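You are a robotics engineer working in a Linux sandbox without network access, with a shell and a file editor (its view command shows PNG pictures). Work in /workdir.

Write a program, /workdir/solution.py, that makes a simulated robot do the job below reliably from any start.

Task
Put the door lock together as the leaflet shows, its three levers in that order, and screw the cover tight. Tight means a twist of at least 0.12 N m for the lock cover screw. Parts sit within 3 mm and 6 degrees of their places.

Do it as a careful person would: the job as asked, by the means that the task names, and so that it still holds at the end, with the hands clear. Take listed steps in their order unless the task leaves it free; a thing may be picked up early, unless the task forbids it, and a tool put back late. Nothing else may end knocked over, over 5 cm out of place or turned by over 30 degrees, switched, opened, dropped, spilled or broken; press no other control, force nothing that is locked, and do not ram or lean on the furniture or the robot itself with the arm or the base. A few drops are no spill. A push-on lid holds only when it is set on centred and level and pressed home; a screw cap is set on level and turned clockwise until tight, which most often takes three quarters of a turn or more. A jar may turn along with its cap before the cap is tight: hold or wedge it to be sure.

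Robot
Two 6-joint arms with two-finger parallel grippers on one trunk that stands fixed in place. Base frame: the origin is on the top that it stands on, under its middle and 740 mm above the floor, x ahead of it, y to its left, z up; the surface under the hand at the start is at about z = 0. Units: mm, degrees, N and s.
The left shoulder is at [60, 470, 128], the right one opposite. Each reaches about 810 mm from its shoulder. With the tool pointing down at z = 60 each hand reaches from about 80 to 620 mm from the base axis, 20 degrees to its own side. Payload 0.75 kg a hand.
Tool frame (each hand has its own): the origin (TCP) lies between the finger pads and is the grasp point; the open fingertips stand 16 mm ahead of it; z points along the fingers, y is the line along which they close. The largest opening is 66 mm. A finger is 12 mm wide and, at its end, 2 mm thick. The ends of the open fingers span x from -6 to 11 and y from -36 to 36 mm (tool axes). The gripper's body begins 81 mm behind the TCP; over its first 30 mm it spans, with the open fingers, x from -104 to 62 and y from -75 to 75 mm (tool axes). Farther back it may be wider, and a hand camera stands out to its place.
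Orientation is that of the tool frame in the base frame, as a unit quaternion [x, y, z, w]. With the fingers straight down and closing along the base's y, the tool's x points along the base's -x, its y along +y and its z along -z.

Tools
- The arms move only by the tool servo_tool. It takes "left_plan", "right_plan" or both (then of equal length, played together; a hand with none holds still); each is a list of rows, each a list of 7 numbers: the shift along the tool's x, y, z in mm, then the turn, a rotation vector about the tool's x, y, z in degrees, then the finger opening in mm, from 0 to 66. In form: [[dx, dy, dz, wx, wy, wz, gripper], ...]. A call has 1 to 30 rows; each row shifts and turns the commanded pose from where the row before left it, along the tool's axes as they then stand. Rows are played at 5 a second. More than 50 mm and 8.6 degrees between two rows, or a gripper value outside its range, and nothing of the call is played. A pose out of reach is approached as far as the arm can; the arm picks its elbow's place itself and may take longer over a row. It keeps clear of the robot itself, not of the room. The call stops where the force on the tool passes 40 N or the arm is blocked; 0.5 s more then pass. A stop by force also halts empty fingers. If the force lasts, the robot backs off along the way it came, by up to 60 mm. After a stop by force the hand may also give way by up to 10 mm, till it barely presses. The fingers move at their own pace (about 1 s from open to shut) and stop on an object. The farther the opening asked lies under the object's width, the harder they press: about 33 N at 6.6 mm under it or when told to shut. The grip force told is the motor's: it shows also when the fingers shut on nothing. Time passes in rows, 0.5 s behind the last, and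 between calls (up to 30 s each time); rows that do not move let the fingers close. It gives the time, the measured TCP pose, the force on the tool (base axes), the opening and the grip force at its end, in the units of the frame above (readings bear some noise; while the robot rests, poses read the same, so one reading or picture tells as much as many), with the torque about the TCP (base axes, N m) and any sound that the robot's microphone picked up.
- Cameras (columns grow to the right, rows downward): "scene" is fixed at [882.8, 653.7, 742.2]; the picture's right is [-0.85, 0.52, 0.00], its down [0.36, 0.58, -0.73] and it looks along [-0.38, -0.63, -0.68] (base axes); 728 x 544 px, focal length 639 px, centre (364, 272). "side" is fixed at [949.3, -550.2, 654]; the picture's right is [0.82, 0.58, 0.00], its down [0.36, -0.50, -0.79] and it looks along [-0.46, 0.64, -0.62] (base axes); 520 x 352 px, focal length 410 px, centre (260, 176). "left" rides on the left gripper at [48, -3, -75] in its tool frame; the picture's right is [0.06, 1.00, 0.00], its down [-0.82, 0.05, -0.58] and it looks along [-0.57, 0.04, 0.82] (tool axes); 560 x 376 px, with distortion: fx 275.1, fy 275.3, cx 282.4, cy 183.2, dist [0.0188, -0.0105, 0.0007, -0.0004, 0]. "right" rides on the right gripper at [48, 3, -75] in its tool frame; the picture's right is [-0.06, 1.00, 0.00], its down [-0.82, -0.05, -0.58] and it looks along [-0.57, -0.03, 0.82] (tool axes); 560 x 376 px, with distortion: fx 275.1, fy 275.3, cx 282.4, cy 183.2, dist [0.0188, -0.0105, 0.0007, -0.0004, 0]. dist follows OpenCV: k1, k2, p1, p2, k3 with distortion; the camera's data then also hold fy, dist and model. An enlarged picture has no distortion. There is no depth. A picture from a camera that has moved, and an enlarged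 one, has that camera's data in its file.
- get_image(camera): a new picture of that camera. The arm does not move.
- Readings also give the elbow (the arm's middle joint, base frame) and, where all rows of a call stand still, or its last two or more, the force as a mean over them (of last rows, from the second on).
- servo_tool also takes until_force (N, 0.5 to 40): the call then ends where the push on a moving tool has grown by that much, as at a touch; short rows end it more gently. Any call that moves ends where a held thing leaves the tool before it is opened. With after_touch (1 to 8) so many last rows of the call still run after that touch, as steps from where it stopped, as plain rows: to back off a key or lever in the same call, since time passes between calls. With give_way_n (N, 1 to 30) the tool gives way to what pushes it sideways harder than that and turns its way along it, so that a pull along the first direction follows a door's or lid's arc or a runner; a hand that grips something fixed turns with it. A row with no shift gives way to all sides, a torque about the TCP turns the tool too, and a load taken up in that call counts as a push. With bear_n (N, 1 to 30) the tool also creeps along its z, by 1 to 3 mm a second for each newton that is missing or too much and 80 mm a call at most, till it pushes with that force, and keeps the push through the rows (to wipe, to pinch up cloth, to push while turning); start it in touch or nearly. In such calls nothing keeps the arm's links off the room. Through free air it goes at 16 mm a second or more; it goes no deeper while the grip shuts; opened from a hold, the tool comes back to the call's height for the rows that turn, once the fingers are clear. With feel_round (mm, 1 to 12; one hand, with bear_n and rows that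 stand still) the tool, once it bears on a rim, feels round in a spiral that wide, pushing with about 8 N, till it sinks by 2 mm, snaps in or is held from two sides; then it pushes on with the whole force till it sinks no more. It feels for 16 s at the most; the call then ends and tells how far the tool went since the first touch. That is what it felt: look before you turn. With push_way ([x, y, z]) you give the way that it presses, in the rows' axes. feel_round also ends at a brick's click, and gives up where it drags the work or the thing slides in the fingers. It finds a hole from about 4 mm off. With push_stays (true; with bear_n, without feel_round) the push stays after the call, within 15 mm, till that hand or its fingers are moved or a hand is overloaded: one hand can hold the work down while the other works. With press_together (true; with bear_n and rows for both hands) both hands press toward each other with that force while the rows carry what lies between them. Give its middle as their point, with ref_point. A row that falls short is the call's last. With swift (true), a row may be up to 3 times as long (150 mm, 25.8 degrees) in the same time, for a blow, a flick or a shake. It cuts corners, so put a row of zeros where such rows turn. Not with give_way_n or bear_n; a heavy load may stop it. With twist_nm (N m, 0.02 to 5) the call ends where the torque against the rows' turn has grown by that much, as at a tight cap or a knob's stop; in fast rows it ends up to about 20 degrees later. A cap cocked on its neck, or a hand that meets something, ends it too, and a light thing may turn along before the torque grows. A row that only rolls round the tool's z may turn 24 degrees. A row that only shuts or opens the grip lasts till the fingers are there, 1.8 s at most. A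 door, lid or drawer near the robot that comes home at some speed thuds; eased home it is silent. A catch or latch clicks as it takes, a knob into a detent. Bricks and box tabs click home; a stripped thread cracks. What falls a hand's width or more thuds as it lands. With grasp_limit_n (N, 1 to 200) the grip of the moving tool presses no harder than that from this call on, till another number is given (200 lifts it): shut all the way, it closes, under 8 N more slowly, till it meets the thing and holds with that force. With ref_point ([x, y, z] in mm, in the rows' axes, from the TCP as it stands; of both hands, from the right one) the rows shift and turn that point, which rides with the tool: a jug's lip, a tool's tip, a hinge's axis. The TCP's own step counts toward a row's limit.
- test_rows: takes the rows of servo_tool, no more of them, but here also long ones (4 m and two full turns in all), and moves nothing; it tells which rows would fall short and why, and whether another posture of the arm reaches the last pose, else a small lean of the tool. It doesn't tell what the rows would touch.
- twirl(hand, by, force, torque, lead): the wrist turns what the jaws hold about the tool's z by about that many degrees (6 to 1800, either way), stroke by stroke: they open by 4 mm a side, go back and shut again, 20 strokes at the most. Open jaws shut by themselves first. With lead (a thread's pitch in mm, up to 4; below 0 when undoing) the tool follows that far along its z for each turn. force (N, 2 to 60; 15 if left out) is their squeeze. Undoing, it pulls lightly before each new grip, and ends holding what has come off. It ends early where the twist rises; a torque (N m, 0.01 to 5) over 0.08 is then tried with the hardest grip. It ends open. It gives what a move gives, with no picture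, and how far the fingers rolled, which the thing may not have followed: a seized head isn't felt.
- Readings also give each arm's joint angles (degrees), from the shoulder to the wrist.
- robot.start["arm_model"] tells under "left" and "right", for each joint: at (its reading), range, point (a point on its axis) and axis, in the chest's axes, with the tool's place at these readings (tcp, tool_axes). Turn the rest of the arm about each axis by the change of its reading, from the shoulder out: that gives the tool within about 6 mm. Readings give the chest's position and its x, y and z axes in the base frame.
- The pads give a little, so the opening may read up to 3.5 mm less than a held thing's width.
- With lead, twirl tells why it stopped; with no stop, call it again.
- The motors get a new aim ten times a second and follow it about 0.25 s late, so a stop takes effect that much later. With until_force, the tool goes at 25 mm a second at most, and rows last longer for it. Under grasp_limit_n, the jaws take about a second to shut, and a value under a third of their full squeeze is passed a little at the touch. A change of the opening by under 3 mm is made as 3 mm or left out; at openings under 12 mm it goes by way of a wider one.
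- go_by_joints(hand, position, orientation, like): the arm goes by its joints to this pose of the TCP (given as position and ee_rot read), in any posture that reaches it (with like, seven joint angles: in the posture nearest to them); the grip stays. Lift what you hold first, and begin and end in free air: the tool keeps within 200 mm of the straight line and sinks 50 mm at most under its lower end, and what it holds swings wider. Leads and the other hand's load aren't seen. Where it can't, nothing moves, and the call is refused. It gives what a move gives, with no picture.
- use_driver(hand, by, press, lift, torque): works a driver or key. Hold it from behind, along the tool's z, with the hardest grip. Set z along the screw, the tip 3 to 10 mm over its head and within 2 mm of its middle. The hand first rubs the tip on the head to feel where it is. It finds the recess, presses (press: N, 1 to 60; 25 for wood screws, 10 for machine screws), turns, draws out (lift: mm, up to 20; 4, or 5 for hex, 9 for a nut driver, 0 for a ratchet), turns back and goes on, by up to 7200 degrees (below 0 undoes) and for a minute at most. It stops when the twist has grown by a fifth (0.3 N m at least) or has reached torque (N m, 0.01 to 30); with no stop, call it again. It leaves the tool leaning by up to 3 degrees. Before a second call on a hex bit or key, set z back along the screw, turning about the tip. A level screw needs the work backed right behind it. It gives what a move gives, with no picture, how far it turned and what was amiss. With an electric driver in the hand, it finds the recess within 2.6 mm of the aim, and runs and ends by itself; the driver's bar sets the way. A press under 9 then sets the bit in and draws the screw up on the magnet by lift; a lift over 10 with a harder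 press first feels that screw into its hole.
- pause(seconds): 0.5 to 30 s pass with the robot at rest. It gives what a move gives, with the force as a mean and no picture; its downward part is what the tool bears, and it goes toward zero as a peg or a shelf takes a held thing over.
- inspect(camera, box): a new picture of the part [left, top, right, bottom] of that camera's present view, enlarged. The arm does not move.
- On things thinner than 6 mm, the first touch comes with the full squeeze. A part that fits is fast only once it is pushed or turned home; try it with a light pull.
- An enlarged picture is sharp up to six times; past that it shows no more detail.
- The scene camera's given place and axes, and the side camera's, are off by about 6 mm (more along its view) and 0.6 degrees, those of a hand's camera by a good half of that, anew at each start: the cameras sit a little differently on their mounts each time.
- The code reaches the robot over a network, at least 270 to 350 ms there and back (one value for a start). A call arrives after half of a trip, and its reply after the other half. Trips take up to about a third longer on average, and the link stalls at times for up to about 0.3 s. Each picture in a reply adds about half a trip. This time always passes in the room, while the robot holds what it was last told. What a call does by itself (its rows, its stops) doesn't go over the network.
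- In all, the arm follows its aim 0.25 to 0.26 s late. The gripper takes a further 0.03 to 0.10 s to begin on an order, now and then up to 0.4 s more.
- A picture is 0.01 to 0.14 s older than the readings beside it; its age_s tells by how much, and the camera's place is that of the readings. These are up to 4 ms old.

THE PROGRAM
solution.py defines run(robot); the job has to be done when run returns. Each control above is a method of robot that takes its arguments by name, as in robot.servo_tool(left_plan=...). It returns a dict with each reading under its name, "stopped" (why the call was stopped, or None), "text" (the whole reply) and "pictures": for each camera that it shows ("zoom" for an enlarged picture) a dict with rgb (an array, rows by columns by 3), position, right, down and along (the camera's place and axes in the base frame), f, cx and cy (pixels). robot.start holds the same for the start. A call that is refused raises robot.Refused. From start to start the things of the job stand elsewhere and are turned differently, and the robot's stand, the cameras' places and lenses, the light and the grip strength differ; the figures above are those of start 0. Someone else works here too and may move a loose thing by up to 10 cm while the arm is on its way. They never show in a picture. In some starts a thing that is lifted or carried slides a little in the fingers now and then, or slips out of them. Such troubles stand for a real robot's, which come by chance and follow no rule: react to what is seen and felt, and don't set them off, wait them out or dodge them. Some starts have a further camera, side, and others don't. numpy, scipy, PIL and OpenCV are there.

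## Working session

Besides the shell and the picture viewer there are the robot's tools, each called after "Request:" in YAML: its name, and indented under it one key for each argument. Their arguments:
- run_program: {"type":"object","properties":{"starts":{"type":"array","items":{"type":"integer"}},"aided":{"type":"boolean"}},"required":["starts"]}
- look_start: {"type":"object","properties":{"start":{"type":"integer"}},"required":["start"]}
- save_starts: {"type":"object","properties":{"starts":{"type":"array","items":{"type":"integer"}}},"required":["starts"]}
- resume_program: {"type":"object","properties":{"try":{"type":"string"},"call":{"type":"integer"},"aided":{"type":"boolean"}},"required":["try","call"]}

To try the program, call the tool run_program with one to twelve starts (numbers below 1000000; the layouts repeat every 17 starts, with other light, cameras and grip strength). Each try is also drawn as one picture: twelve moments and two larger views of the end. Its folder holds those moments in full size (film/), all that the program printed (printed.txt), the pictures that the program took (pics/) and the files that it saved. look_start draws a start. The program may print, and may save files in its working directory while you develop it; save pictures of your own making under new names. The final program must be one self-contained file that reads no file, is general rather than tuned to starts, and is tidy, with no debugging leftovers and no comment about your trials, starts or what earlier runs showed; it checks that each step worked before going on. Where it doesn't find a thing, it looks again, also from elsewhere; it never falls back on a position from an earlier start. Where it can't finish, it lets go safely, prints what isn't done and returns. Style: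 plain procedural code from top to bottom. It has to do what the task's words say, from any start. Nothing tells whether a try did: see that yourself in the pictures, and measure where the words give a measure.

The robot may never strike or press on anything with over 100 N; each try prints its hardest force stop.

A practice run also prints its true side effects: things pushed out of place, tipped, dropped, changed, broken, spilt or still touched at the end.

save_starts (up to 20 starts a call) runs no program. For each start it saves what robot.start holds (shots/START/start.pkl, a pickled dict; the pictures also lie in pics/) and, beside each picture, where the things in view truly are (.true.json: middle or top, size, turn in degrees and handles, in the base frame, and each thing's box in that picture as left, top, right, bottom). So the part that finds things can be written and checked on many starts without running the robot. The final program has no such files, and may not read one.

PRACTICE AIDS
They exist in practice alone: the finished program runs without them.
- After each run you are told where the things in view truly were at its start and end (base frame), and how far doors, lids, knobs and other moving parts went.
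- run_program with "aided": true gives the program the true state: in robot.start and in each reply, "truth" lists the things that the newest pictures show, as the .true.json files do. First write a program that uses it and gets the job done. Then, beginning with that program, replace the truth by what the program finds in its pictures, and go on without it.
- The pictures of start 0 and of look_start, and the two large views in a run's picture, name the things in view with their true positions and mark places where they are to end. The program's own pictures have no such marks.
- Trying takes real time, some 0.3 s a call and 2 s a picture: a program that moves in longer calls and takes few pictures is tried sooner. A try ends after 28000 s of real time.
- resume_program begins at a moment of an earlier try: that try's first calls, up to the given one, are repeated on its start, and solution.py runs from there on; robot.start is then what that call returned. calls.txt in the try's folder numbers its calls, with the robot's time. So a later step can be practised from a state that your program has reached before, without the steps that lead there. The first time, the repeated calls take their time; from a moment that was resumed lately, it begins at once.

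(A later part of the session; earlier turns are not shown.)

```bash
cd /workdir; cat src/40_fit.py src/45_search.py src/50_belief.py
```

```text
# ---------------------------------------------------------------- fitting shapes to pictures


def view_of(picture):
    """A picture without distortion, with its camera's pose."""
    axes = np.column_stack([picture["right"], picture["down"], picture["along"]])
    pose = frame(Rotation.from_matrix(axes).as_matrix(), picture["position"])
    rgb = picture["rgb"]
    tone = np.log(cv2.GaussianBlur(rgb.astype(np.float32), (0, 0), 0.7) + 22)
    mix = np.array([[0.33, 0.34, 0.33], [1.0, -1.0, 0.0], [0.5, 0.5, -1.0]], np.float32)
    return dict(rgb=rgb, tone=cv2.transform(tone, mix), pose=pose, told=pose, f=picture["f"],
                centre=np.array([picture["cx"], picture["cy"]]) - 0.5, size=np.array(rgb.shape[1::-1]), blinds=[])


def project(view, points):
    local = (np.asarray(points, float) - view["pose"][:3, 3]) @ view["pose"][:3, :3]
    return view["centre"] + view["f"] * local[..., :2] / np.maximum(local[..., 2:], 1)


def scale_at(view, point):
    """Pixels to the mm."""
    return view["f"] / norm(view["pose"][:3, 3] - point)


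def rays_of(view, pixels):
    flat = (np.asarray(pixels, float) - view["centre"]) / view["f"]
    return np.concatenate([flat, np.ones_like(flat[..., :1])], -1) @ view["pose"][:3, :3].T


def on_plane(view, pixels, z):
    rays, eye = rays_of(view, pixels), view["pose"][:3, 3]
    return eye + rays * ((z - eye[2]) / np.minimum(rays[..., 2:], -1e-3))


def inside(view, pixels, margin=3):
    return ((pixels > margin) & (pixels < view["size"] - 1 - margin)).all(-1)


def sample(image, pixels):
    grid = pixels.reshape(len(pixels), -1, 2).astype(np.float32)
    out = cv2.remap(image, grid[..., 0], grid[..., 1], cv2.INTER_LINEAR, borderMode=cv2.BORDER_REPLICATE)
    return out.reshape(pixels.shape[:-1] + image.shape[2:])


def facing(model, eye):
    """The samples on a sharp edge that faces the eye, or on a round body's outline."""
    rays = eye - model["points"]
    a, b = (rays * model["a"]).sum(1) > 0, (rays * model["b"]).sum(1) > 0
    return np.flatnonzero(np.where(model["smooth"], a != b, a | b))


def showing(model, T, view, others=()):
    """The model's edge samples that the view sees, past its fingers and the other (model, pose) pairs."""
    eye = view["pose"][:3, 3]
    local_eye = apply(inv(T), eye)
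    seen = facing(model, local_eye)
    seen = seen[inside(view, project(view, apply(T, model["points"][seen])))]
    seen = seen[~hidden(model, model["points"][seen], local_eye)]
    for other, pose in [(other, view["pose"] @ pose) for other, pose in view["blinds"]] + list(others):
        back = inv(pose)
        seen = seen[~hidden(other, apply(back @ T, model["points"][seen]), apply(back, eye), other.get("margin", -0.1))]
    return seen


def edge_geometry(model, T, view, seen):
    """Pixels and normals of the samples, and how a nudge of T moves them along their normals."""
    points = apply(T, model["points"][seen])
    pixels = project(view, points)
    run = project(view, points + 0.1 * model["along"][seen] @ T[:3, :3].T) - pixels
    normals = unit(run[:, ::-1] * (1, -1))
    R = view["pose"][:3, :3]
    depth = np.maximum((points - view["pose"][:3, 3]) @ R[:, 2], 1)
    slope = np.column_stack([normals * view["f"], -((pixels - view["centre"]) * normals).sum(1)]) / depth[:, None] @ R.T
    jacobian = np.hstack([slope, np.radians(np.cross(points - T[:3, 3], slope))])
    return pixels, normals, jacobian, model["weight"][seen] * norm(run, axis=1) * 10


def edge_profiles(view, pixels, normals, reach):
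    """Edge strength along each normal, at whole pixel steps from -reach to reach."""
    steps = np.arange(-reach - 1, reach + 2)[None, :, None]
    line = pixels[:, None] + steps * normals[:, None]
    side = (normals[:, ::-1] * (1, -1))[:, None]
    rows = [sample(view["tone"], line + k * side) for k in (-1.5, 0, 1.5)]
    mean = sum(rows) / 3
    across = norm(mean[:, 2:] - mean[:, :-2], axis=2)
    return np.maximum(across - 0.5 * norm(rows[2] - rows[0], axis=2)[:, 1:-1], 0)


def edge_offsets(view, pixels, normals, spread):
    """How far along its normal each sample's edge lies, and how clear that edge is (0 to 1)."""
    reach = int(2.2 * spread + 2)
    strength = edge_profiles(view, pixels, normals, reach)
    low, mid, high = strength[:, :-2], strength[:, 1:-1], strength[:, 2:]
    offsets = np.arange(1 - reach, reach) + 0.5 * (high - low) / np.maximum(2 * mid - low - high, 1e-6)
    clear = np.where((mid >= low) & (mid > high), mid ** 2 / (mid ** 2 + 0.09 ** 2), 0)
    best = np.argmax(clear * np.sqrt(mid) * np.exp(-0.5 * np.minimum(offsets / spread, 9) ** 2), axis=1)
    rows = np.arange(len(pixels))
    return offsets[rows, best].clip(-reach, reach), clear[rows, best]


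def evidence(model, T, view, others=(), slack=1.3):
    """The visible edge samples, the length of each in pixels, and how well the picture confirms it."""
    seen = showing(model, T, view, others)
    if len(seen) < 4:
        return seen[:0], np.zeros(0), np.zeros(0)
    pixels, normals, _, length = edge_geometry(model, T, view, seen)
    slack = max(slack, 0.12 * scale_at(view, T[:3, 3]))
    offsets, clear = edge_offsets(view, pixels, normals, slack)
    return seen, length, clear * np.exp(-0.5 * (offsets / slack) ** 2) / model.get("clarity", 1)


def support(model, T, view, others=(), slack=1.3):
    """The share of the visible edges that the picture confirms, and their length in pixels."""
    _, length, confirmed = evidence(model, T, view, others, slack)
    return float(length @ confirmed / max(length.sum(), 1e-9)), float(length.sum())


def stiffness(mm, degrees):
    return np.diag(1 / np.r_[np.ones(3) * mm, np.ones(3) * degrees] ** 2)


def fit(model, T, view, prior, spread, others=(), anchor=None):
    """Draw the model onto the view's edges. spread is the first search width in mm; prior ties T to anchor.

    Returns the pose and the information that the picture holds about it."""
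    anchor = T if anchor is None else anchor
    scale = scale_at(view, T[:3, 3])
    widths = [max(spread * scale, 1.0)]
    while widths[-1] > 1.0:
        widths.append(max(widths[-1] / 1.6, 1.0))
    checked = None
    for width in widths + [1.0]:
        if checked is None or not near(T, checked, 1.0, 2.0):
            checked, visible = T, showing(model, T, view, others)
        seen = visible[::1 + int(len(visible) * width / 2500)]
        if len(seen) < 4:
            return T, np.zeros((6, 6))
        pixels, normals, jacobian, length = edge_geometry(model, T, view, seen)
        offsets, clear = edge_offsets(view, pixels, normals, width)
        jacobian, offsets, weight = jacobian / width, offsets / width, clear * np.minimum(length / 6, 1)
        step, pull = np.zeros(6), gap(T, anchor)
        for soft in (1.5, 1.0, 0.7, 0.6):
            robust = weight / (1 + ((offsets - jacobian @ step) / soft) ** 2) ** 2
            info = jacobian.T @ (jacobian * robust[:, None])
            step = np.linalg.solve(info + prior, jacobian.T @ (offsets * robust) + prior @ pull)
        T = nudged(T, step)
    edge_error = 0.3 + 0.05 * scale
    return T, info / (1 + robust.sum() / 10) / edge_error ** 2


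def fit_coil(T, view, prior, spread, others, anchor):
    """A coil fits as well when it is screwed along itself: try its phases, then find its ends."""
    model = MODELS["spring"]
    fits = [fit(model, T @ rx(roll), view, prior, spread, others, anchor @ rx(roll))[0] for roll in (0, 120, 240)]
    T = max(fits, key=lambda pose: support(model, pose, view, others)[0])
    seen, length, confirmed = evidence(LONG_COIL, T, view, others)
    gains, runs = length * (confirmed - 0.45), LONG_COIL["run"][seen]
    run = max(np.arange(-24, 25) * PITCH / 12, key=lambda x: gains[np.abs(runs - x) < 4 * PITCH].sum() - 4 * abs(x))
    T, info = fit(model, T @ shift(run, 0, 0) @ rx(360 * run / PITCH), view, prior, 0.2, others)
    along = np.r_[T[:3, 0], 0, 0, 0]
    unrolled = frame((swing(anchor[:3, 0], T[:3, 0]) @ anchor)[:3, :3], T[:3, 3])
    return *support(model, T, view, others), unrolled, np.linalg.solve(np.eye(6) + 0.3 * info @ np.outer(along, along), info)


def fit_thing(name, T, view, prior, spread, others, anchor):
    """Fit a thing from T: the support and edge length found, its pose and the information about it."""
    if name == "spring":
        return fit_coil(T, view, prior, spread, others, anchor)
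    T, info = fit(MODELS[name], T, view, prior, spread, others, anchor)
    share, length = support(MODELS[name], T, view, others)
    return (0.8 * share + 0.55 * gleam(name, T, view) if name in SCREWS else share), length, T, info

# ---------------------------------------------------------------- searching a level plane


def ramp(values, low, high):
    return np.clip((values - low) / (high - low), 0, 1)


def suits(colour, flat):
    """How well each cell of a flattened picture goes with a colour, from 0 to 1."""
    if colour.startswith("not "):
        return 1 - suits(colour[4:], flat)
    light, red, yellow = np.moveaxis(flat["tone"], -1, 0)
    copper = ramp(red - 0.3 * yellow, 0.1, 0.2)
    if colour == "steel":
        wide, narrow = (cv2.getStructuringElement(cv2.MORPH_ELLIPSE, (2 * round(mm / flat["grain"]) + 1,) * 2) for mm in (1.8, 0.9))
        glitter = cv2.morphologyEx(np.ascontiguousarray(light), cv2.MORPH_TOPHAT, wide) * ramp(-yellow, -0.3, -0.2)
        return cv2.morphologyEx(ramp(glitter, 0.03, 0.15), cv2.MORPH_CLOSE, narrow)
    return {"brass": ramp(yellow, 0.3, 0.46) * (1 - copper), "copper": copper, "blue": ramp(-yellow, 0.12, 0.26),
            "wood": ramp(yellow, 0.07, 0.15) * ramp(-yellow, -0.48, -0.36), "grey": ramp(-np.abs(yellow), -0.15, -0.07)}[colour]


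def cover_up(mask, view, model, T):
    for body in model["bodies"]:
        cv2.fillConvexPoly(mask, cv2.convexHull(project(view, apply(T, body)).clip(-9000, 9000).round().astype(np.int32)), 0)


def open_sight(view, others=()):
    """1 where the picture is covered neither by the hands nor by these placed models."""
    mask = np.ones(view["rgb"].shape[:2], np.float32)
    for model, T in [(model, view["pose"] @ pose) for model, pose in view["blinds"]] + list(others):
        cover_up(mask, view, model, T)
    return cv2.erode(mask, np.ones((5, 5)))


def flatten(view, middle, reach, grain, others=()):
    """The picture laid onto the level plane through middle."""
    n = int(reach / grain)
    steps = np.arange(-n, n + 1) * grain
    x, y = np.meshgrid(middle[0] + steps, middle[1] + steps)
    pixels = project(view, np.stack([x, y, np.full_like(x, middle[2])], -1))
    blur = 0.4 * grain * scale_at(view, middle)
    tone = sample(cv2.GaussianBlur(view["tone"], (0, 0), max(blur, 0.3)), pixels)
    valid = inside(view, pixels) & (sample(open_sight(view, others), pixels) > 0.99)
    valid = cv2.erode(valid.astype(np.uint8), np.ones((3, 3))) > 0
    return dict(view=view, middle=np.asarray(middle, float), n=n, grain=grain, tone=tone, valid=valid)


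def edge_maps(flat):
    """How clear an edge each cell holds, in eight directions."""
    gx, gy = (cv2.Sobel(flat["tone"], cv2.CV_32F, k, 1 - k, scale=0.25) for k in (1, 0))
    xx, xy, yy = ((a * b).sum(2) for a, b in ((gx, gx), (gx, gy), (gy, gy)))
    power, way = np.hypot(xx - yy, 2 * xy), np.arctan2(2 * xy, xx - yy)
    clear = power / (power + 0.13 ** 2) * flat["valid"]
    maps = np.array([cv2.GaussianBlur(cv2.dilate(clear * np.cos(way - k * np.pi / 4).clip(0) ** 2, np.ones((2, 2))),
                                      (0, 0), 0.7) for k in range(8)], np.float32)
    maps -= 0.6 * np.array([cv2.blur(m, (9, 9)) for m in maps])
    maps[:, ~flat["valid"]] = 0.08
    return maps


def cells_of(flat, points):
    eye = flat["view"]["pose"][:3, 3]
    cast = eye + (points - eye) * ((flat["middle"][2] - eye[2]) / (points[:, 2:] - eye[2]))
    return (cast[:, :2] - flat["middle"][:2]) / flat["grain"] + flat["n"]


def sweep(flat, name, poses, reach, keep=4, edges=True):
    """Slide a thing over the plane in each of the poses, scoring edges and colours; the best (score, pose) pairs."""
    model, r = MODELS[name], int(reach / flat["grain"])
    maps = list(edge_maps(flat)) if edges else []
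    maps += [np.where(flat["valid"], suits(colour, flat), 0.3 * edges) for colour, _ in PAINT[name]]
    maps = np.pad(np.array(maps, np.float32), ((0, 0), (r, r), (r, r)), constant_values=0.08)
    eye, found = flat["view"]["pose"][:3, 3], []
    for T in poses:
        groups = [(np.full(len(points), 8 * edges + k), cells_of(flat, apply(T, points)), 0.5 / len(PAINT[name]))
                  for k, (_, points) in enumerate(PAINT[name])]
        if edges:
            local_eye = apply(inv(T), eye)
            seen = facing(model, local_eye)
            total = np.cumsum(model["weight"][seen])
            seen = seen[np.unique(np.searchsorted(total, (np.arange(220) + 0.5) / 220 * total[-1]))]
            seen = seen[~hidden(model, model["points"][seen], local_eye)]
            cells = cells_of(flat, apply(T, model["points"][seen]))
            run = cells_of(flat, apply(T, model["points"][seen] + 0.1 * model["along"][seen])) - cells
            groups.append((np.round(np.arctan2(run[:, 0], -run[:, 1]) / (np.pi / 8)).astype(int) % 8, cells + 0.5, 1))
        score = np.zeros((2 * r + 1, 2 * r + 1), np.float32)
        for layers, cells, share in groups:
            part = np.zeros_like(score)
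            for k, (i, j) in zip(layers.tolist(), cells.round().astype(int).clip(0, 2 * flat["n"]).tolist()):
                part += maps[k, j:j + 2 * r + 1, i:i + 2 * r + 1]
            score += part * (share / max(len(layers), 1))
        for _ in range(keep if not edges else 2):
            _, best, _, (i, j) = cv2.minMaxLoc(score)
            found.append((best, shift((i - r) * flat["grain"], (j - r) * flat["grain"], 0) @ T))
            cv2.circle(score, (i, j), 6, -9, -1)
    return distinct(found, keep, 5 * flat["grain"], 14 if edges else 360)


def distinct(found, keep, mm, degrees):
    out = []
    for item in sorted(found, key=lambda item: -item[0]):
        if not any(norm(item[1][:3, 3] - other[1][:3, 3]) < mm and near(item[1], other[1], mm, degrees) for other in out):
            out.append(item)
            if len(out) == keep:
                break
    return out


def painted(name, T, view):
    """How well the picture's colours go with a thing at T, from 0 to 1."""
    if name in SCREWS:
        return 1.0
    flat, shares = flatten(view, apply(T, MIDDLES[name]), 1.3 * SIZES[name] + 15, max(SIZES[name] / 60, 0.45)), []
    for colour, points in PAINT[name]:
        points = apply(T, points)[inside(view, project(view, apply(T, points)))]
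        if len(points):
            shares.append(sample(suits(colour, flat), cells_of(flat, points)).mean())
    return float(np.mean(shares)) if shares else 0.0


def gleam(name, T, view):
    """How well a screw's outline at T holds the glitter around it, from 0 to 1."""
    flat = flatten(view, apply(T, MIDDLES[name]), 20, 0.3)
    mask = np.zeros(flat["valid"].shape, np.uint8)
    for body in MODELS[name]["bodies"]:
        cv2.fillConvexPoly(mask, cv2.convexHull(cells_of(flat, apply(T, body)).round().astype(np.int32)), 1)
    away, glitter = 0.3 * cv2.distanceTransform(1 - mask, cv2.DIST_L2, 3), suits("steel", flat) * flat["valid"]
    area = max((mask * flat["valid"]).sum(), 0.6 * mask.sum(), 1)
    return float(np.clip((glitter[away == 0].sum() - glitter[(away > 0.7) & (away < 6)].sum()) / area, 0, 1))
# ---------------------------------------------------------------- the arms' geometry

HANDS = ("left", "right")
TIP = shift(3.5, 0, 16)
LIMITS = np.array([[-170, -100, 5, -170, -100, -172], [170, 66, 174, 170, 122, 172]])
UPPER, FORE, WRIST = (60, 0, 300), 300, 199.7

now = {}          # the robot, its last reading and the covariance of all that is believed
state = {}        # believed poses of things and cameras, and the arms' joint errors
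slots = {}        # where each entry of state sits in the covariance
carrier = {}      # the hand or thing that a thing rides on; its pose is then in that frame
shoulder, joints, opening = {}, {}, {}
command, bias, doubt = {}, {}, {}    # per joint: its present aim, the middle of its dead band and that middle's variance


class Trouble(Exception):
    """A step did not go as it should."""


def links(hand, q):
    """Frames of the elbow, the wrist and the point between the fingertips."""
    elbow = shoulder[hand] @ rz(q[0]) @ ry(q[1]) @ shift(*UPPER) @ ry(q[2])
    wrist = elbow @ shift(0, 0, FORE) @ rz(q[3]) @ ry(q[4])
    return elbow, wrist, wrist @ shift(0, 0, WRIST) @ rz(q[5]) @ TIP


def solve(hand, T):
    """The joint angles, elbow up, that put the fingertips at T, or at each pose of a stack; nan beyond reach."""
    T = inv(shoulder[hand]) @ T @ inv(TIP)
    x, y, z = np.moveaxis(T[..., :3, 3] - WRIST * T[..., :3, 2], -1, 0)
    upper, span, crook = norm(UPPER), np.sqrt(x * x + y * y + z * z), np.arctan2(UPPER[0], UPPER[2])
    span = np.where((span > 60) & (span < upper + FORE), span, np.nan)
    pitch = np.arctan2(np.hypot(x, y), z) - np.arccos((upper ** 2 + span ** 2 - FORE ** 2) / (2 * upper * span))
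    bend, yaw = np.arccos((span ** 2 - upper ** 2 - FORE ** 2) / (2 * upper * FORE)), np.arctan2(y, x)
    c, s, u, v = np.cos(pitch + bend), np.sin(pitch + bend), np.cos(yaw), np.sin(yaw)
    M = np.moveaxis(np.array([[c * u, c * v, -s], [-v, u, 0 * u], [s * u, s * v, c]]), (0, 1), (-2, -1)) @ T[..., :3, :3]
    return np.degrees(np.stack([yaw, pitch - crook, bend + crook, np.arctan2(M[..., 1, 2], M[..., 0, 2]),
                                np.arccos(M[..., 2, 2].clip(-1, 1)), np.arctan2(M[..., 2, 1], -M[..., 2, 0])], -1))


def wrist_of(T):
    return (T @ inv(TIP) @ shift(0, 0, -WRIST))[..., :3, 3]


def sag(q):
    """How far each joint's command lies from where gravity lets it rest."""
    upper, fore = np.sin(np.radians(q[1] + 11)), np.sin(np.radians(q[1] + q[2]))
    tool = np.sin(np.radians(q[1] + q[2] + q[4] * np.cos(np.radians(q[3]))))
    return np.array([0, -1.45 * upper - 0.45 * fore - 0.4 * tool, -0.55 * fore - 0.4 * tool, 0, -0.4 * tool, 0])


def joint_errors(hand, q, s=state):
    steady, flex, passing = s[hand].reshape(3, 6)
    return steady + flex * sag(q) + passing


def tip(hand, s=state):
    return links(hand, joints[hand] + joint_errors(hand, joints[hand], s))[2]


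def readings_for(hand, T):
    """What the joints have to read for the fingertips to be truly at T, or nearly so at the end of their reach."""
    inward = unit(shoulder[hand][:3, 3] - apply(T, (0, 0, -WRIST)))
    for mm in range(0, 30, 3):
        q = solve(hand, shift(*inward * mm) @ T)
        if q[2] > 20:
            return q - joint_errors(hand, q - joint_errors(hand, q))
    raise Trouble("the %s hand cannot reach that far" % hand)


def place(name, s=state):
    """The pose of a hand, camera or thing in the base frame."""
    if name is None:
        return np.eye(4)
    return tip(name, s) if name in HANDS else place(carrier.get(name), s) @ s[name]


def chain(name):
    return [] if name is None else [name] + chain(carrier.get(name))


def believe(name, value, spread, on=None):
    """Start afresh on one entry; spread is a list of standard deviations or a covariance."""
    spread = np.asarray(spread, float)
    if name not in slots:
        slots[name] = len(now["cov"]) + np.arange(len(spread))
        now["cov"] = np.pad(now["cov"], (0, len(spread)))
    now["cov"][slots[name]] = now["cov"][:, slots[name]] = 0
    state[name], carrier[name] = value, on
    loosen(name, spread)


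def loosen(name, spread):
    spread = np.asarray(spread, float)
    now["cov"][np.ix_(slots[name], slots[name])] += spread if spread.ndim == 2 else np.diag(spread ** 2)


def forget(name):
    state.pop(name, None)
    carrier.pop(name, None)
    now["home"].discard(name)


def stepped(value, step):
    return nudged(value, step) if value.ndim == 2 else value + step


def slopes(function, names, s=state):
    """How the pose function(s) moves with every believed number."""
    H, base = np.zeros((6, len(now["cov"]))), function(s)
    for name in set(names):
        for column, step in zip(slots[name], 0.01 * np.eye(len(slots[name]))):
            H[:, column] = gap(base, function({**s, name: stepped(s[name], step)})) * 100
    return H


def spread_of(name, within=None):
    """The covariance of a pose relative to another frame, in the base axes."""
    outer = place(within)
    H = slopes(lambda s: outer @ inv(place(within, s)) @ place(name, s), chain(name) + chain(within))
    return H @ now["cov"] @ H.T


def hand_over(name, to):
    """Let a thing ride on another frame from now on."""
    def relative(s):
        return inv(place(to, s)) @ place(name, s)
    H = slopes(relative, chain(name) + chain(to))
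    rows = H @ now["cov"]
    now["cov"][slots[name]], now["cov"][:, slots[name]] = rows, rows.T
    now["cov"][np.ix_(slots[name], slots[name])] = rows @ H.T
    state[name], carrier[name] = relative(state), to


def learn(function, names, measured, info):
    """Take in that the pose function(state) was measured, with this information matrix."""
    cov, start = now["cov"], dict(state)
    change = np.zeros(len(cov))
    for _ in range(3):
        H = slopes(function, names)
        gain = cov @ H.T @ np.linalg.solve(np.eye(6) + info @ H @ cov @ H.T, info)
        last, change = change, gain @ (gap(function(state), measured) + H @ change)
        state.update({name: stepped(value, change[slots[name]]) for name, value in start.items()})
        if np.abs(change - last).max() < 1:
            break
    cov = cov - gain @ H @ cov
    now["cov"] = (cov + cov.T) / 2
```

```bash
cd /workdir; cat src/60_arm.py src/70_look.py src/72_find.py
```

```text
# ---------------------------------------------------------------- moving the arms

FRICTION = np.array([0.17, 0.75, 0.5, 0.16, 0.22, 0.32])
SCATTER = np.array([0.07, 0.15, 0.25, 0.17, 0.17, 0.25])
PASSING = np.array([0.1, 0.12, 0.12, 0.2, 0.2, 0.2])
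MOUNTS = {"left": (47.9, -2.78, -75.1, -28.03, -26.46, 83.61), "right": (47.95, 2.76, -75.2, -26.84, -28.51, 90.22)}


def read_tip(reading, hand):
    return frame(Rotation.from_quat(reading[hand + "_ee_rot"]).as_matrix(), reading[hand + "_position"]) @ TIP


def take_reading(reading):
    now["reading"] = reading
    for hand in HANDS:
        q = solve(hand, read_tip(reading, hand))
        if np.isnan(q).any():
            q = np.delete(reading[hand + "_joint angles"], 2) * ((-1, 1, 1, -1, 1, -1) if hand == "left" else 1)
        kept = np.exp(-max(norm(q - joints.get(hand, q)) - 0.2, 0) / 60)
        passing = slots[hand][12:]
        now["cov"][passing] *= kept
        now["cov"][:, passing] *= kept
        now["cov"][passing, passing] += (1 - kept ** 2) * PASSING ** 2
        state[hand] = state[hand] * np.repeat([1, 1, kept], 6)
        joints[hand] = q
    return reading


def wake(robot):
    for table in (now, state, slots, carrier, joints):
        table.clear()
    now.update(robot=robot, cov=np.zeros((0, 0)), cast={}, lenses={}, witnesses=set(),
               missed={}, mistaken={}, fumbles={}, hemmed=set(), home=set(), tight=set())
    chest = frame(Rotation.from_matrix(np.transpose(robot.start["chest axes"])).as_matrix(), robot.start["chest position"])
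    for hand, side in zip(HANDS, (1, -1)):
        shoulder[hand] = shift(*chest[:3, 3].round()) @ rz(round(heading(chest[:3, 0]))) @ shift(60, 470 * side, 0)
        opening[hand], bias[hand] = 66, np.zeros(6)
        believe(hand, np.zeros(18), np.r_[1, 1, 1, 3, 3, 3, np.full(6, 0.6), PASSING])
    take_reading(robot.start)
    for hand in HANDS:
        lose_track(hand)
    for camera, picture in robot.start["pictures"].items():
        view = view_of(picture)
        pose, tone = view["pose"], view["tone"].reshape(-1, 3)
        now["lenses"][camera] = {key: view[key] for key in ("f", "centre", "size")}
        now["cast"][camera] = np.median(tone[(np.abs(tone[:, 2] - 0.03) < 0.13) & (tone[:, 0] > 4.6)], axis=0) * (0, 1, 1)
        if camera in HANDS:
            mount = inv(TIP) @ nudged(np.eye(4), np.array(MOUNTS[camera]))
            believe(camera + " camera", mount, (4, 3, 5, 0.35, 0.35, 0.35), on=camera)
        else:
            sight = np.r_[12 * pose[:3, 2], 0, 0, 0]
            believe(camera + " camera", pose, np.outer(sight, sight) + inv(stiffness(6, 0.6)))


def row(A, B, width):
    step = inv(A @ inv(TIP)) @ B @ inv(TIP)
    return np.r_[step[:3, 3], turn_of(step), width].round(6).tolist()


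def between(A, B, mm, degrees):
    """Poses in even steps from A, which is left out, to B."""
    step = gap(A, B)
    n = int(max(1, np.ceil(norm(step[:3]) / mm), np.ceil(norm(step[3:]) / degrees)))
    return [nudged(A, step * k / n) for k in range(1, n + 1)]


def lose_track(hand):
    """After a call that chose its own way, the joints are taken to rest in the middle of their dead bands."""
    command[hand], doubt[hand] = joints[hand] + sag(joints[hand]) + bias[hand], np.ones(6)


def send(hand, aims, rest=1, degrees=8.3):
    """Play the rows that take the joints' aims through these values."""
    poses = [links(hand, command[hand])[2]]
    for aim in aims:
        poses += between(poses[-1], links(hand, aim)[2], 44, degrees)
    rows = [row(A, B, opening[hand]) for A, B in zip(poses, poses[1:] + poses[-1:] * rest)]
    for first in range(0, len(rows), 30):
        reading = take_reading(now["robot"].servo_tool(**{hand + "_plan": rows[first:first + 30]}))
        if reading["stopped"]:
            lose_track(hand)
            raise Trouble("the %s arm was stopped: %s" % (hand, reading["stopped"]))
    command[hand] = aims[-1] if len(aims) else command[hand]
    return reading


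def lead_of(hand):
    """How far each joint's aim lies ahead of the joint, gravity apart."""
    return command[hand] - joints[hand] - sag(joints[hand]) - bias[hand]


def play(hand, path, width=None, rest=1, free=True):
    """Lead the joint readings along the path, making up for sag and for the friction of joints that turn round."""
    opening[hand] = opening[hand] if width is None else width
    start = anchor = joints[hand]
    lead, aims = lead_of(hand).clip(-FRICTION, FRICTION), []
    for q in path:
        going = np.abs(q - anchor) > 0.03
        lead = np.where(going, np.sign(q - anchor) * FRICTION, lead)
        anchor = np.where(going, q, anchor)
        aims.append(q + sag(q) + bias[hand] + lead)
    reading = send(hand, aims, rest)
    if free and aims:
        doubt[hand] = doubt[hand] + (0.3 * SCATTER) ** 2 + (0.01 * norm(anchor - start)) ** 2
        gain = np.where(anchor != start, doubt[hand] / (doubt[hand] + SCATTER ** 2), 0)
        bias[hand], doubt[hand] = bias[hand] + gain * (lead_of(hand) - lead), doubt[hand] * (1 - gain)
    return reading


def glide(hand, T, mm=25, **options):
    """Go straight to T, this many mm a row."""
    return play(hand, [readings_for(hand, pose) for pose in between(tip(hand), T, mm, max(mm / 4, 3))], **options)


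def joint_path(hand, start, end):
    for n in itertools.count(max(1, int(np.abs(end - start).max() / 8))):
        path = np.linspace(start, end, n + 1)
        poses = [links(hand, q)[2] for q in path]
        if all(near(A, B, 34, 7.6) for A, B in zip(poses, poses[1:])):
            return list(path[1:])


def settle(hand, T, across, height, degrees=1.0, tries=8, free=True):
    """The joints stick and slip: go for T again until the fingertips are there within these bounds, or bear on something."""
    unloaded = bias[hand]
    for left in range(tries, -1, -1):
        off = gap(tip(hand), T)
        ease = 1 if left > tries / 2 else 1.5
        if norm(off[:2]) < across * ease and abs(off[2]) < height * ease and norm(off[3:]) < degrees * ease:
            return True
        if left < tries and off[2] < -1.5 and now["reading"][hand + "_contact_force"][2] > 13:
            bias[hand] = unloaded
            break
        if left:
            glide(hand, T, 10, free=free)
    return False


def relax(hand):
    """Stop pressing: aim each joint at where it is."""
    send(hand, [joints[hand] + sag(joints[hand]) + bias[hand]])


def set_fingers(hand, width, rest=2):
    return play(hand, [], width, rest)[hand + "_gripper_width"]
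# ---------------------------------------------------------------- looking


def width_of(hand):
    return round(max(now["reading"][hand + "_gripper_width"], 0) * 2) / 2


def lens(camera):
    """The camera's whole view, as believed, without a picture."""
    return dict(now["lenses"][camera], pose=place(camera + " camera"))


def zoom(camera, points, margin=0.0):
    """An enlarged picture that holds these points and margin mm around them."""
    full, points = lens(camera), np.reshape(points, (-1, 3))
    pixels = project(full, points).clip(0, full["size"])
    border = margin * scale_at(full, points.mean(0))
    half = np.clip(((np.ptp(pixels, axis=0) + 2 * border) / full["size"]).max(), 1 / 6, 1) * full["size"] / 2
    middle = np.clip((pixels.min(0) + pixels.max(0)) / 2, half, full["size"] - half)
    corners = [int(v) for v in np.r_[middle - half, middle + half].round()]
    view = view_of(now["robot"].inspect(camera=camera, box=corners)["pictures"]["zoom"])
    view["camera"] = camera
    view["tone"] -= now["cast"][camera]
    return refresh(view)


def refresh(view):
    """Bring the view's pose, and the hands that may cover it, up to what is now believed."""
    view["pose"] = place(view["camera"] + " camera")
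    view["blinds"] = [(silhouette(width_of(hand), hand == view["camera"]), inv(view["pose"]) @ tip(hand)) for hand in HANDS]
    return view


def corners_of(name, T=None):
    return apply(place(name) if T is None else T, MODELS[name]["corners"])


def radius_of(name):
    return norm(MODELS[name]["corners"], axis=1).max()


def things():
    return [name for name in MODELS if name in state]


def closed():
    return "cover" in now["home"]


def whole(name):
    """What has moved when this thing is not where it was."""
    return "case" if name == "cover" and closed() else name


def over(name, point):
    """Whether a point is over the plate of a board, the case or the cover."""
    return name in state and bool((np.abs(apply(inv(place(name)), point)[:2]) < MODELS[name]["boxes"][0][1][:2]).all())


def lift_of(name):
    """How far a thing's lowest corner is above the bench, a board or the closed case."""
    point, plates = apply(place(name), MIDDLES[name]), FURNITURE[:3] + ["cover"] * closed()
    tops = [place(plate)[2, 3] + MODELS[plate]["boxes"][0][1][2] for plate in plates if over(plate, point)]
    return corners_of(name)[:, 2].min() - max(tops, default=0)


def neighbours(name, T=None):
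    """The other things close enough to hide some of this one, were it at T with all that rides on it."""
    T = place(name) if T is None else T
    poses = {other: T @ state[other] if carrier[other] == name else place(other)
             for other in things() if other not in (name, "leaflet") and not (closed() and other in PARTS[:7])}
    return [(dict(MODELS[other], margin=0.5) if carrier[other] in HANDS else MODELS[other], pose)
            for other, pose in poses.items() if norm(pose[:2, 3] - T[:2, 3]) < radius_of(name) + radius_of(other) + 30]


def lay_flat(name):
    """A lever's tilt is hard to see, but one that is borne under its middle lies flat."""
    T = place(name)
    column = apply(T, MIDDLES[name]) * (1, 1, 0) + np.outer(np.arange(0, 48, 0.5), UP)
    filled = [depth_in(MODELS[board]["solids"], apply(inv(place(board)), column)) > -0.25 for board in FURNITURE[1:3] if board in state]
    middle = column[np.flatnonzero(np.any(filled, axis=0)).max(initial=0)] + MIDDLES[name]
    flat = shift(*middle) @ swing(T[:3, 2], UP * np.sign(T[2, 2])) @ frame(T[:3, :3]) @ shift(*-MIDDLES[name])
    if near(T, flat, 7, 16) and height_of(name, shift(0, 0, 1) @ flat) > -2:
        learn(lambda s: s[name], [name], flat, np.diag([0, 0, 1, 0.5, 0.5, 0]))


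def accept(name, view, T, info):
    """Enter the pose at which a view shows a thing; one that is far from the belief has been moved."""
    camera, eye = view["camera"] + " camera", view["pose"]
    depth = np.r_[T[:3, 3] - eye[:3, 3], 0, 0, 0] * (0.004 + 0.25 / SIZES[name])
    flaws = (np.outer(depth, depth) + inv(stiffness(0.06, max(0.15, 10 / SIZES[name])))) * (400 if name == "leaflet" else 1)
    info, step = np.linalg.solve(np.eye(6) + info @ flaws, info), gap(place(name), T)
    surprise = step @ np.linalg.solve(np.eye(6) + info @ spread_of(name, camera), info @ step)
    if surprise > 30:
        loosen(whole(name), adrift(whole(name), norm(step[:3]) + 0.3, norm(step[3:]) + 0.3))
    learn(lambda s: eye @ inv(place(camera, s)) @ place(name, s), chain(name) + chain(camera), T, info)
    # A small thing's distance is hard to see, but a loose one rests on what is under it.
    if SIZES[name] < 20 and view["camera"] in HANDS and carrier[name] is None and abs(lift_of(name)) < 3:
        learn(lambda s: s[name], [name], shift(0, 0, -lift_of(name)) @ state[name], np.diag([0, 0, 3, 0, 0, 0]))
    if name in LEVERS and view["camera"] in HANDS and carrier[name] is None and not over("case", T[:3, 3]):
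        lay_flat(name)
    refresh(view)
    return surprise


def match(name, view, T, cov, others, guesses):
    """The best fit of a thing whose pose is known to this covariance: support, edge length, pose and information."""
    model, radius = MODELS[name], radius_of(name)
    prior = inv(4 * cov + inv(stiffness(0.5, 0.5)))
    sight = unit(T[:3, 3] - view["pose"][:3, 3])
    across, turning = np.trace(cov[:3, :3]) - sight @ cov[:3, :3] @ sight, np.sqrt(np.trace(cov[3:, 3:]))
    doubt = 2.5 * np.hypot(np.sqrt(max(across, 0)), np.radians(turning) * radius / 2)
    grain = float(np.clip(radius / 50, 0.35, 1.5))
    starts = [(T, float(np.clip(doubt / 2, grain / 2, 2 * grain)))]
    starts += [(pose, grain) for pose in guesses]
    if doubt > 3 * grain:
        starts.append((T, grain / 2))
        middle, stride = apply(T, model["points"].mean(0)), np.degrees(2.5 * grain / radius)
        count = int(min(2.5 * np.sqrt(cov[5, 5]), 24) / stride + 0.5)
        reach = min(doubt, 45)
        poses = [nudged(T, np.r_[0, 0, 0, 0, 0, k * stride]) for k in range(-count, count + 1)]
        flat = flatten(view, middle, 1.3 * radius + reach, grain)
        starts += [(pose, 2 * grain) for _, pose in sweep(flat, name, poses, reach, keep=3)]
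    fits = [fit_thing(name, pose, view, prior, spread, others, T) for pose, spread in starts]
    return max(fits, key=lambda item: item[0] + 0.02 * (item is fits[0]))


def observe(name, view, least=0.5, astray=np.zeros(6)):
    """Bring a thing's pose up to date from a view, allowing for it to be astray. Tells whether the view shows it."""
    name = "cover" if name == "case" and closed() and view["camera"] in HANDS else name
    cov = spread_of(name, view["camera"] + " camera") + np.diag(np.square(astray))
    in_seat = name in PLAY and carrier[name] == "case" and view["camera"] in HANDS and seat_error(name)[0] < 9
    guesses = [place("case") @ nearest_seat(name) @ way for way in PLAY[name]] if in_seat else []
    share, length, T, info = match(name, view, place(name), cov, neighbours(name), guesses)
    if share < least or length < max(min(120, 4 * SIZES[name]), min(20, 1.5 * SIZES[name]) * scale_at(view, T[:3, 3])):
        return False
    accept(name, view, T, info)
    return True


def look_at(camera, name, least=0.5, astray=np.zeros(6)):
    """Observe a thing in a new picture; gives the view if it shows the thing."""
    margin = 4 + 2.5 * np.sqrt(np.trace(spread_of(name, camera + " camera")[:3, :3]) + astray[0] ** 2)
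    view = zoom(camera, corners_of(name), min(margin, 50))
    return view if observe(name, view, least, astray) else None


def adrift(name, mm, degrees):
    """How far a thing may be astray; furniture stays level."""
    return np.repeat([mm, degrees], 3) * ((1, 1, 0, 0, 0, 1) if name in FURNITURE else 1)


def calibrate_fingers(hand):
    """Find where the hand's camera sits relative to its fingertips."""
    camera = hand + " camera"
    for width in (66, 30):
        set_fingers(hand, width, 5)
        model = fingers(width_of(hand))
        view = zoom(hand, apply(tip(hand), [(0, y, -8) for y in (-width / 2, width / 2)]), 19)
        view.update(pose=state[camera], blinds=[])
        grid = itertools.product(range(-10, 11, 4), range(-10, 11, 4), range(-12, 13, 6)) if width == 66 else [(0, 0, 0)]
        fits = [fit(model, shift(*start), view, stiffness(6, 0.5), 2 if width == 66 else 0.7, anchor=np.eye(4))
                for start in grid]
        T, info = max(fits, key=lambda item: support(model, item[0], view, slack=2)[0])
        if support(model, T, view)[0] > 0.4:
            learn(lambda s: view["pose"] @ inv(s[camera]), [camera], T, info)
    set_fingers(hand, 66)


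# ---------------------------------------------------------------- finding things

SURE, LIKELY = 0.68, {"leaflet": 0.5, "parts board": 0.36, "tool board": 0.36, "case": 0.45}
HEIGHTS = {"case": 25, "parts board": 9, "tool board": 9, "leaflet": 0}


def lying(name, point, attitude, yaw):
    """A thing in this attitude with its middle over the point."""
    if name in HEIGHTS:
        return shift(*point[:2], 0) @ rz(yaw)
    return shift(*point) @ rz(yaw) @ attitude @ shift(*-MIDDLES[name])


def known_parts(name):
    """The placed models of the things that may be mistaken for this one."""
    return [(MODELS[other], place(other)) for other in things() if other not in FURNITURE[:3] and name not in chain(other)
            and not (closed() and other in PARTS[:8])]


def riders_of(name, T):
    return [(MODELS[other], T @ state[other]) for other in things() if carrier[other] == name]


def spots(name, view, middle, reach):
    """Places within reach of middle that look most like the thing, the best first."""
    if name == "leaflet":
        return [np.array([middle[0], y, 0]) for y in (0, 80, -80, 160, -160)]
    middle, grain = np.r_[middle[:2], HEIGHTS.get(name, 13)], float(np.clip(SIZES[name] / 20, 1.2, 6))
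    flat = flatten(view, middle, reach + SIZES[name], grain, known_parts(name))
    poses = [lying(name, middle, ATTITUDES[name][0][0], yaw) for yaw in range(0, 360, 20 if name in SCREWS else 10)]
    found = sweep(flat, name, poses, reach, 40, False)
    points = [(score, shift(*apply(T, MIDDLES[name])[:2], middle[2])) for score, T in found]
    points = [T[:3, 3] for _, T in distinct(points, 10 if SIZES[name] < 16 else 6, 8 + 0.3 * SIZES[name], 1)]
    higher = [on_plane(view, project(view, point), 50 if closed() else 36) for point in points]
    return [high if name not in HEIGHTS and over("case", high) else low for low, high in zip(points, higher)]


def height_of(name, T):
    """How far a thing at T is above the bench, the furniture or the closed case."""
    grounds = [other for other in FURNITURE[:3] + ["cover"] * closed() if other in state]
    return room(MODELS[name], T, [(MODELS[other], place(other), radius_of(other)) for other in grounds])


def rested(name, T, eye):
    """T slid down the line of sight until the thing rests."""
    ray = unit(apply(T, MIDDLES[name]) - eye)
    T = shift(*ray * (60 - corners_of(name, T)[:, 2].min()) / ray[2]) @ T
    for _ in range(9):
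        T = shift(*ray * height_of(name, T)) @ T
    return T


def rated(name, view, T, spread, prior):
    """Fit a thing from T: its score, pose and information."""
    share, length, T, info = fit_thing(name, T, view, prior, spread, neighbours(name, T), T)
    boundless = dict(view, blinds=[], centre=view["centre"] + 5000, size=view["size"] + 10000)
    full = edge_geometry(MODELS[name], T, boundless, showing(MODELS[name], T, boundless, riders_of(name, T)))[3].sum()
    score = share * (0.4 + 0.6 * painted(name, T, view)) * min(1, 0.3 + length / max(full, 1))
    if SIZES[name] < 16:
        score -= 0.12 * (over("case", T[:3, 3]) and not closed())
        score -= any(apart(MODELS[name], T, *other, 0) < -2.5 for other in known_parts(name))
    return score, T, info


def first_spread(name, resting):
    return np.array((25, 25, 0.2, 0.05, 0.05, 8) if name in FURNITURE else (8, 8, 1 if resting else 4, 15, 15, 15))


def search(name, view, point, attitudes):
    """The best fit of a thing near the point, in any of these attitudes and at any turn."""
    size, eye = SIZES[name], view["pose"][:3, 3]
    grain, reach = float(np.clip(size / 36, 0.45, 3.5)), min(8 + 0.35 * size, 45)
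    flat = flatten(view, point, 1.15 * size + reach, grain, known_parts(name))
    yaws = np.arange(76, 105, 4) if name == "leaflet" else np.arange(0, 360, max(np.degrees(3 * grain / size), 4))
    if name == "case" and closed():
        yaws = yaws[np.abs(wrap(yaws - heading(place(name)[:3, 0]))) < 80]
    poses = [lying(name, point, attitude, yaw) for attitude in attitudes for yaw in yaws]
    loose, firm = (np.diag(1.0 / first_spread(name, resting) ** 2) for resting in (False, True))
    starts = [T if name in HEIGHTS else rested(name, T, eye) for _, T in sweep(flat, name, poses, reach, 14 if name in SCREWS else 6)]
    best = max((rated(name, view, T, 2 * grain, loose) for T in starts), key=lambda item: item[0])
    resting = best if name in HEIGHTS else rated(name, view, rested(name, best[1], eye), grain, firm)
    return resting if resting[0] > best[0] - 0.08 or height_of(name, best[1]) < -2 else best


def find_with(name, camera, middle, reach):
    """Look for a thing around middle with one camera, and enter it if it is there."""
    size, results = SIZES[name], []
    wide = zoom(camera, np.r_[middle[:2], HEIGHTS.get(name, 13)] + fence(reach, reach, 0), size if name == "leaflet" else size / 2)
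    points = [point for point in spots(name, wide, middle, reach)
              if not any(norm(point[:2] - other[:2]) < 12 for other in now["mistaken"].get(name, []))]
    for point in points:
        view = wide if name == "leaflet" else zoom(camera, point, 14 + 1.35 * size)
        results.append((*search(name, view, point, ATTITUDES[name][0]), view, point))
        if results[-1][0] > SURE:
            break
    results.sort(key=lambda item: -item[0])
    for *_, view, point in results[:3]:
        if len(ATTITUDES[name]) > 1 and max(item[0] for item in results) < SURE:
            results.append((*search(name, view, point, ATTITUDES[name][1]), view, point))
    score, T, info, view, _ = max(results, key=lambda item: item[0], default=(0,) * 5)
    if score < LIKELY.get(name, 0.55):
        return False
    enter(name, view, T, info)
    return True


def enter(name, view, T, info):
    """Take a thing to be where a search found it. The brass lever is the same either way up."""
    if name == "brass lever" and T[2, 2] < 0:
        T = T @ shift(0, 0, 3) @ rx(180)
    believe(name, T, first_spread(name, False))
    accept(name, view, T, info)


def zones_for(name):
    """The middles of the bench's quarters, the one where the thing is expected first."""
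    if name == "leaflet":
        return [np.array([180, 0, 0])]
    side = 0 if name == "case" else 1 if name in ("tool board", "driver", "cover", *SCREWS) else -1
    return [np.array([475, y, 0]) for y in sorted((-270, 0, 300), key=lambda y: abs(y - 280 * side))]


def fixed_cameras():
    return [camera for camera in now["lenses"] if camera not in HANDS]


def find_from_afar(name, zones):
    return any(find_with(name, camera, middle, 190) for middle in zones for camera in fixed_cameras())
```

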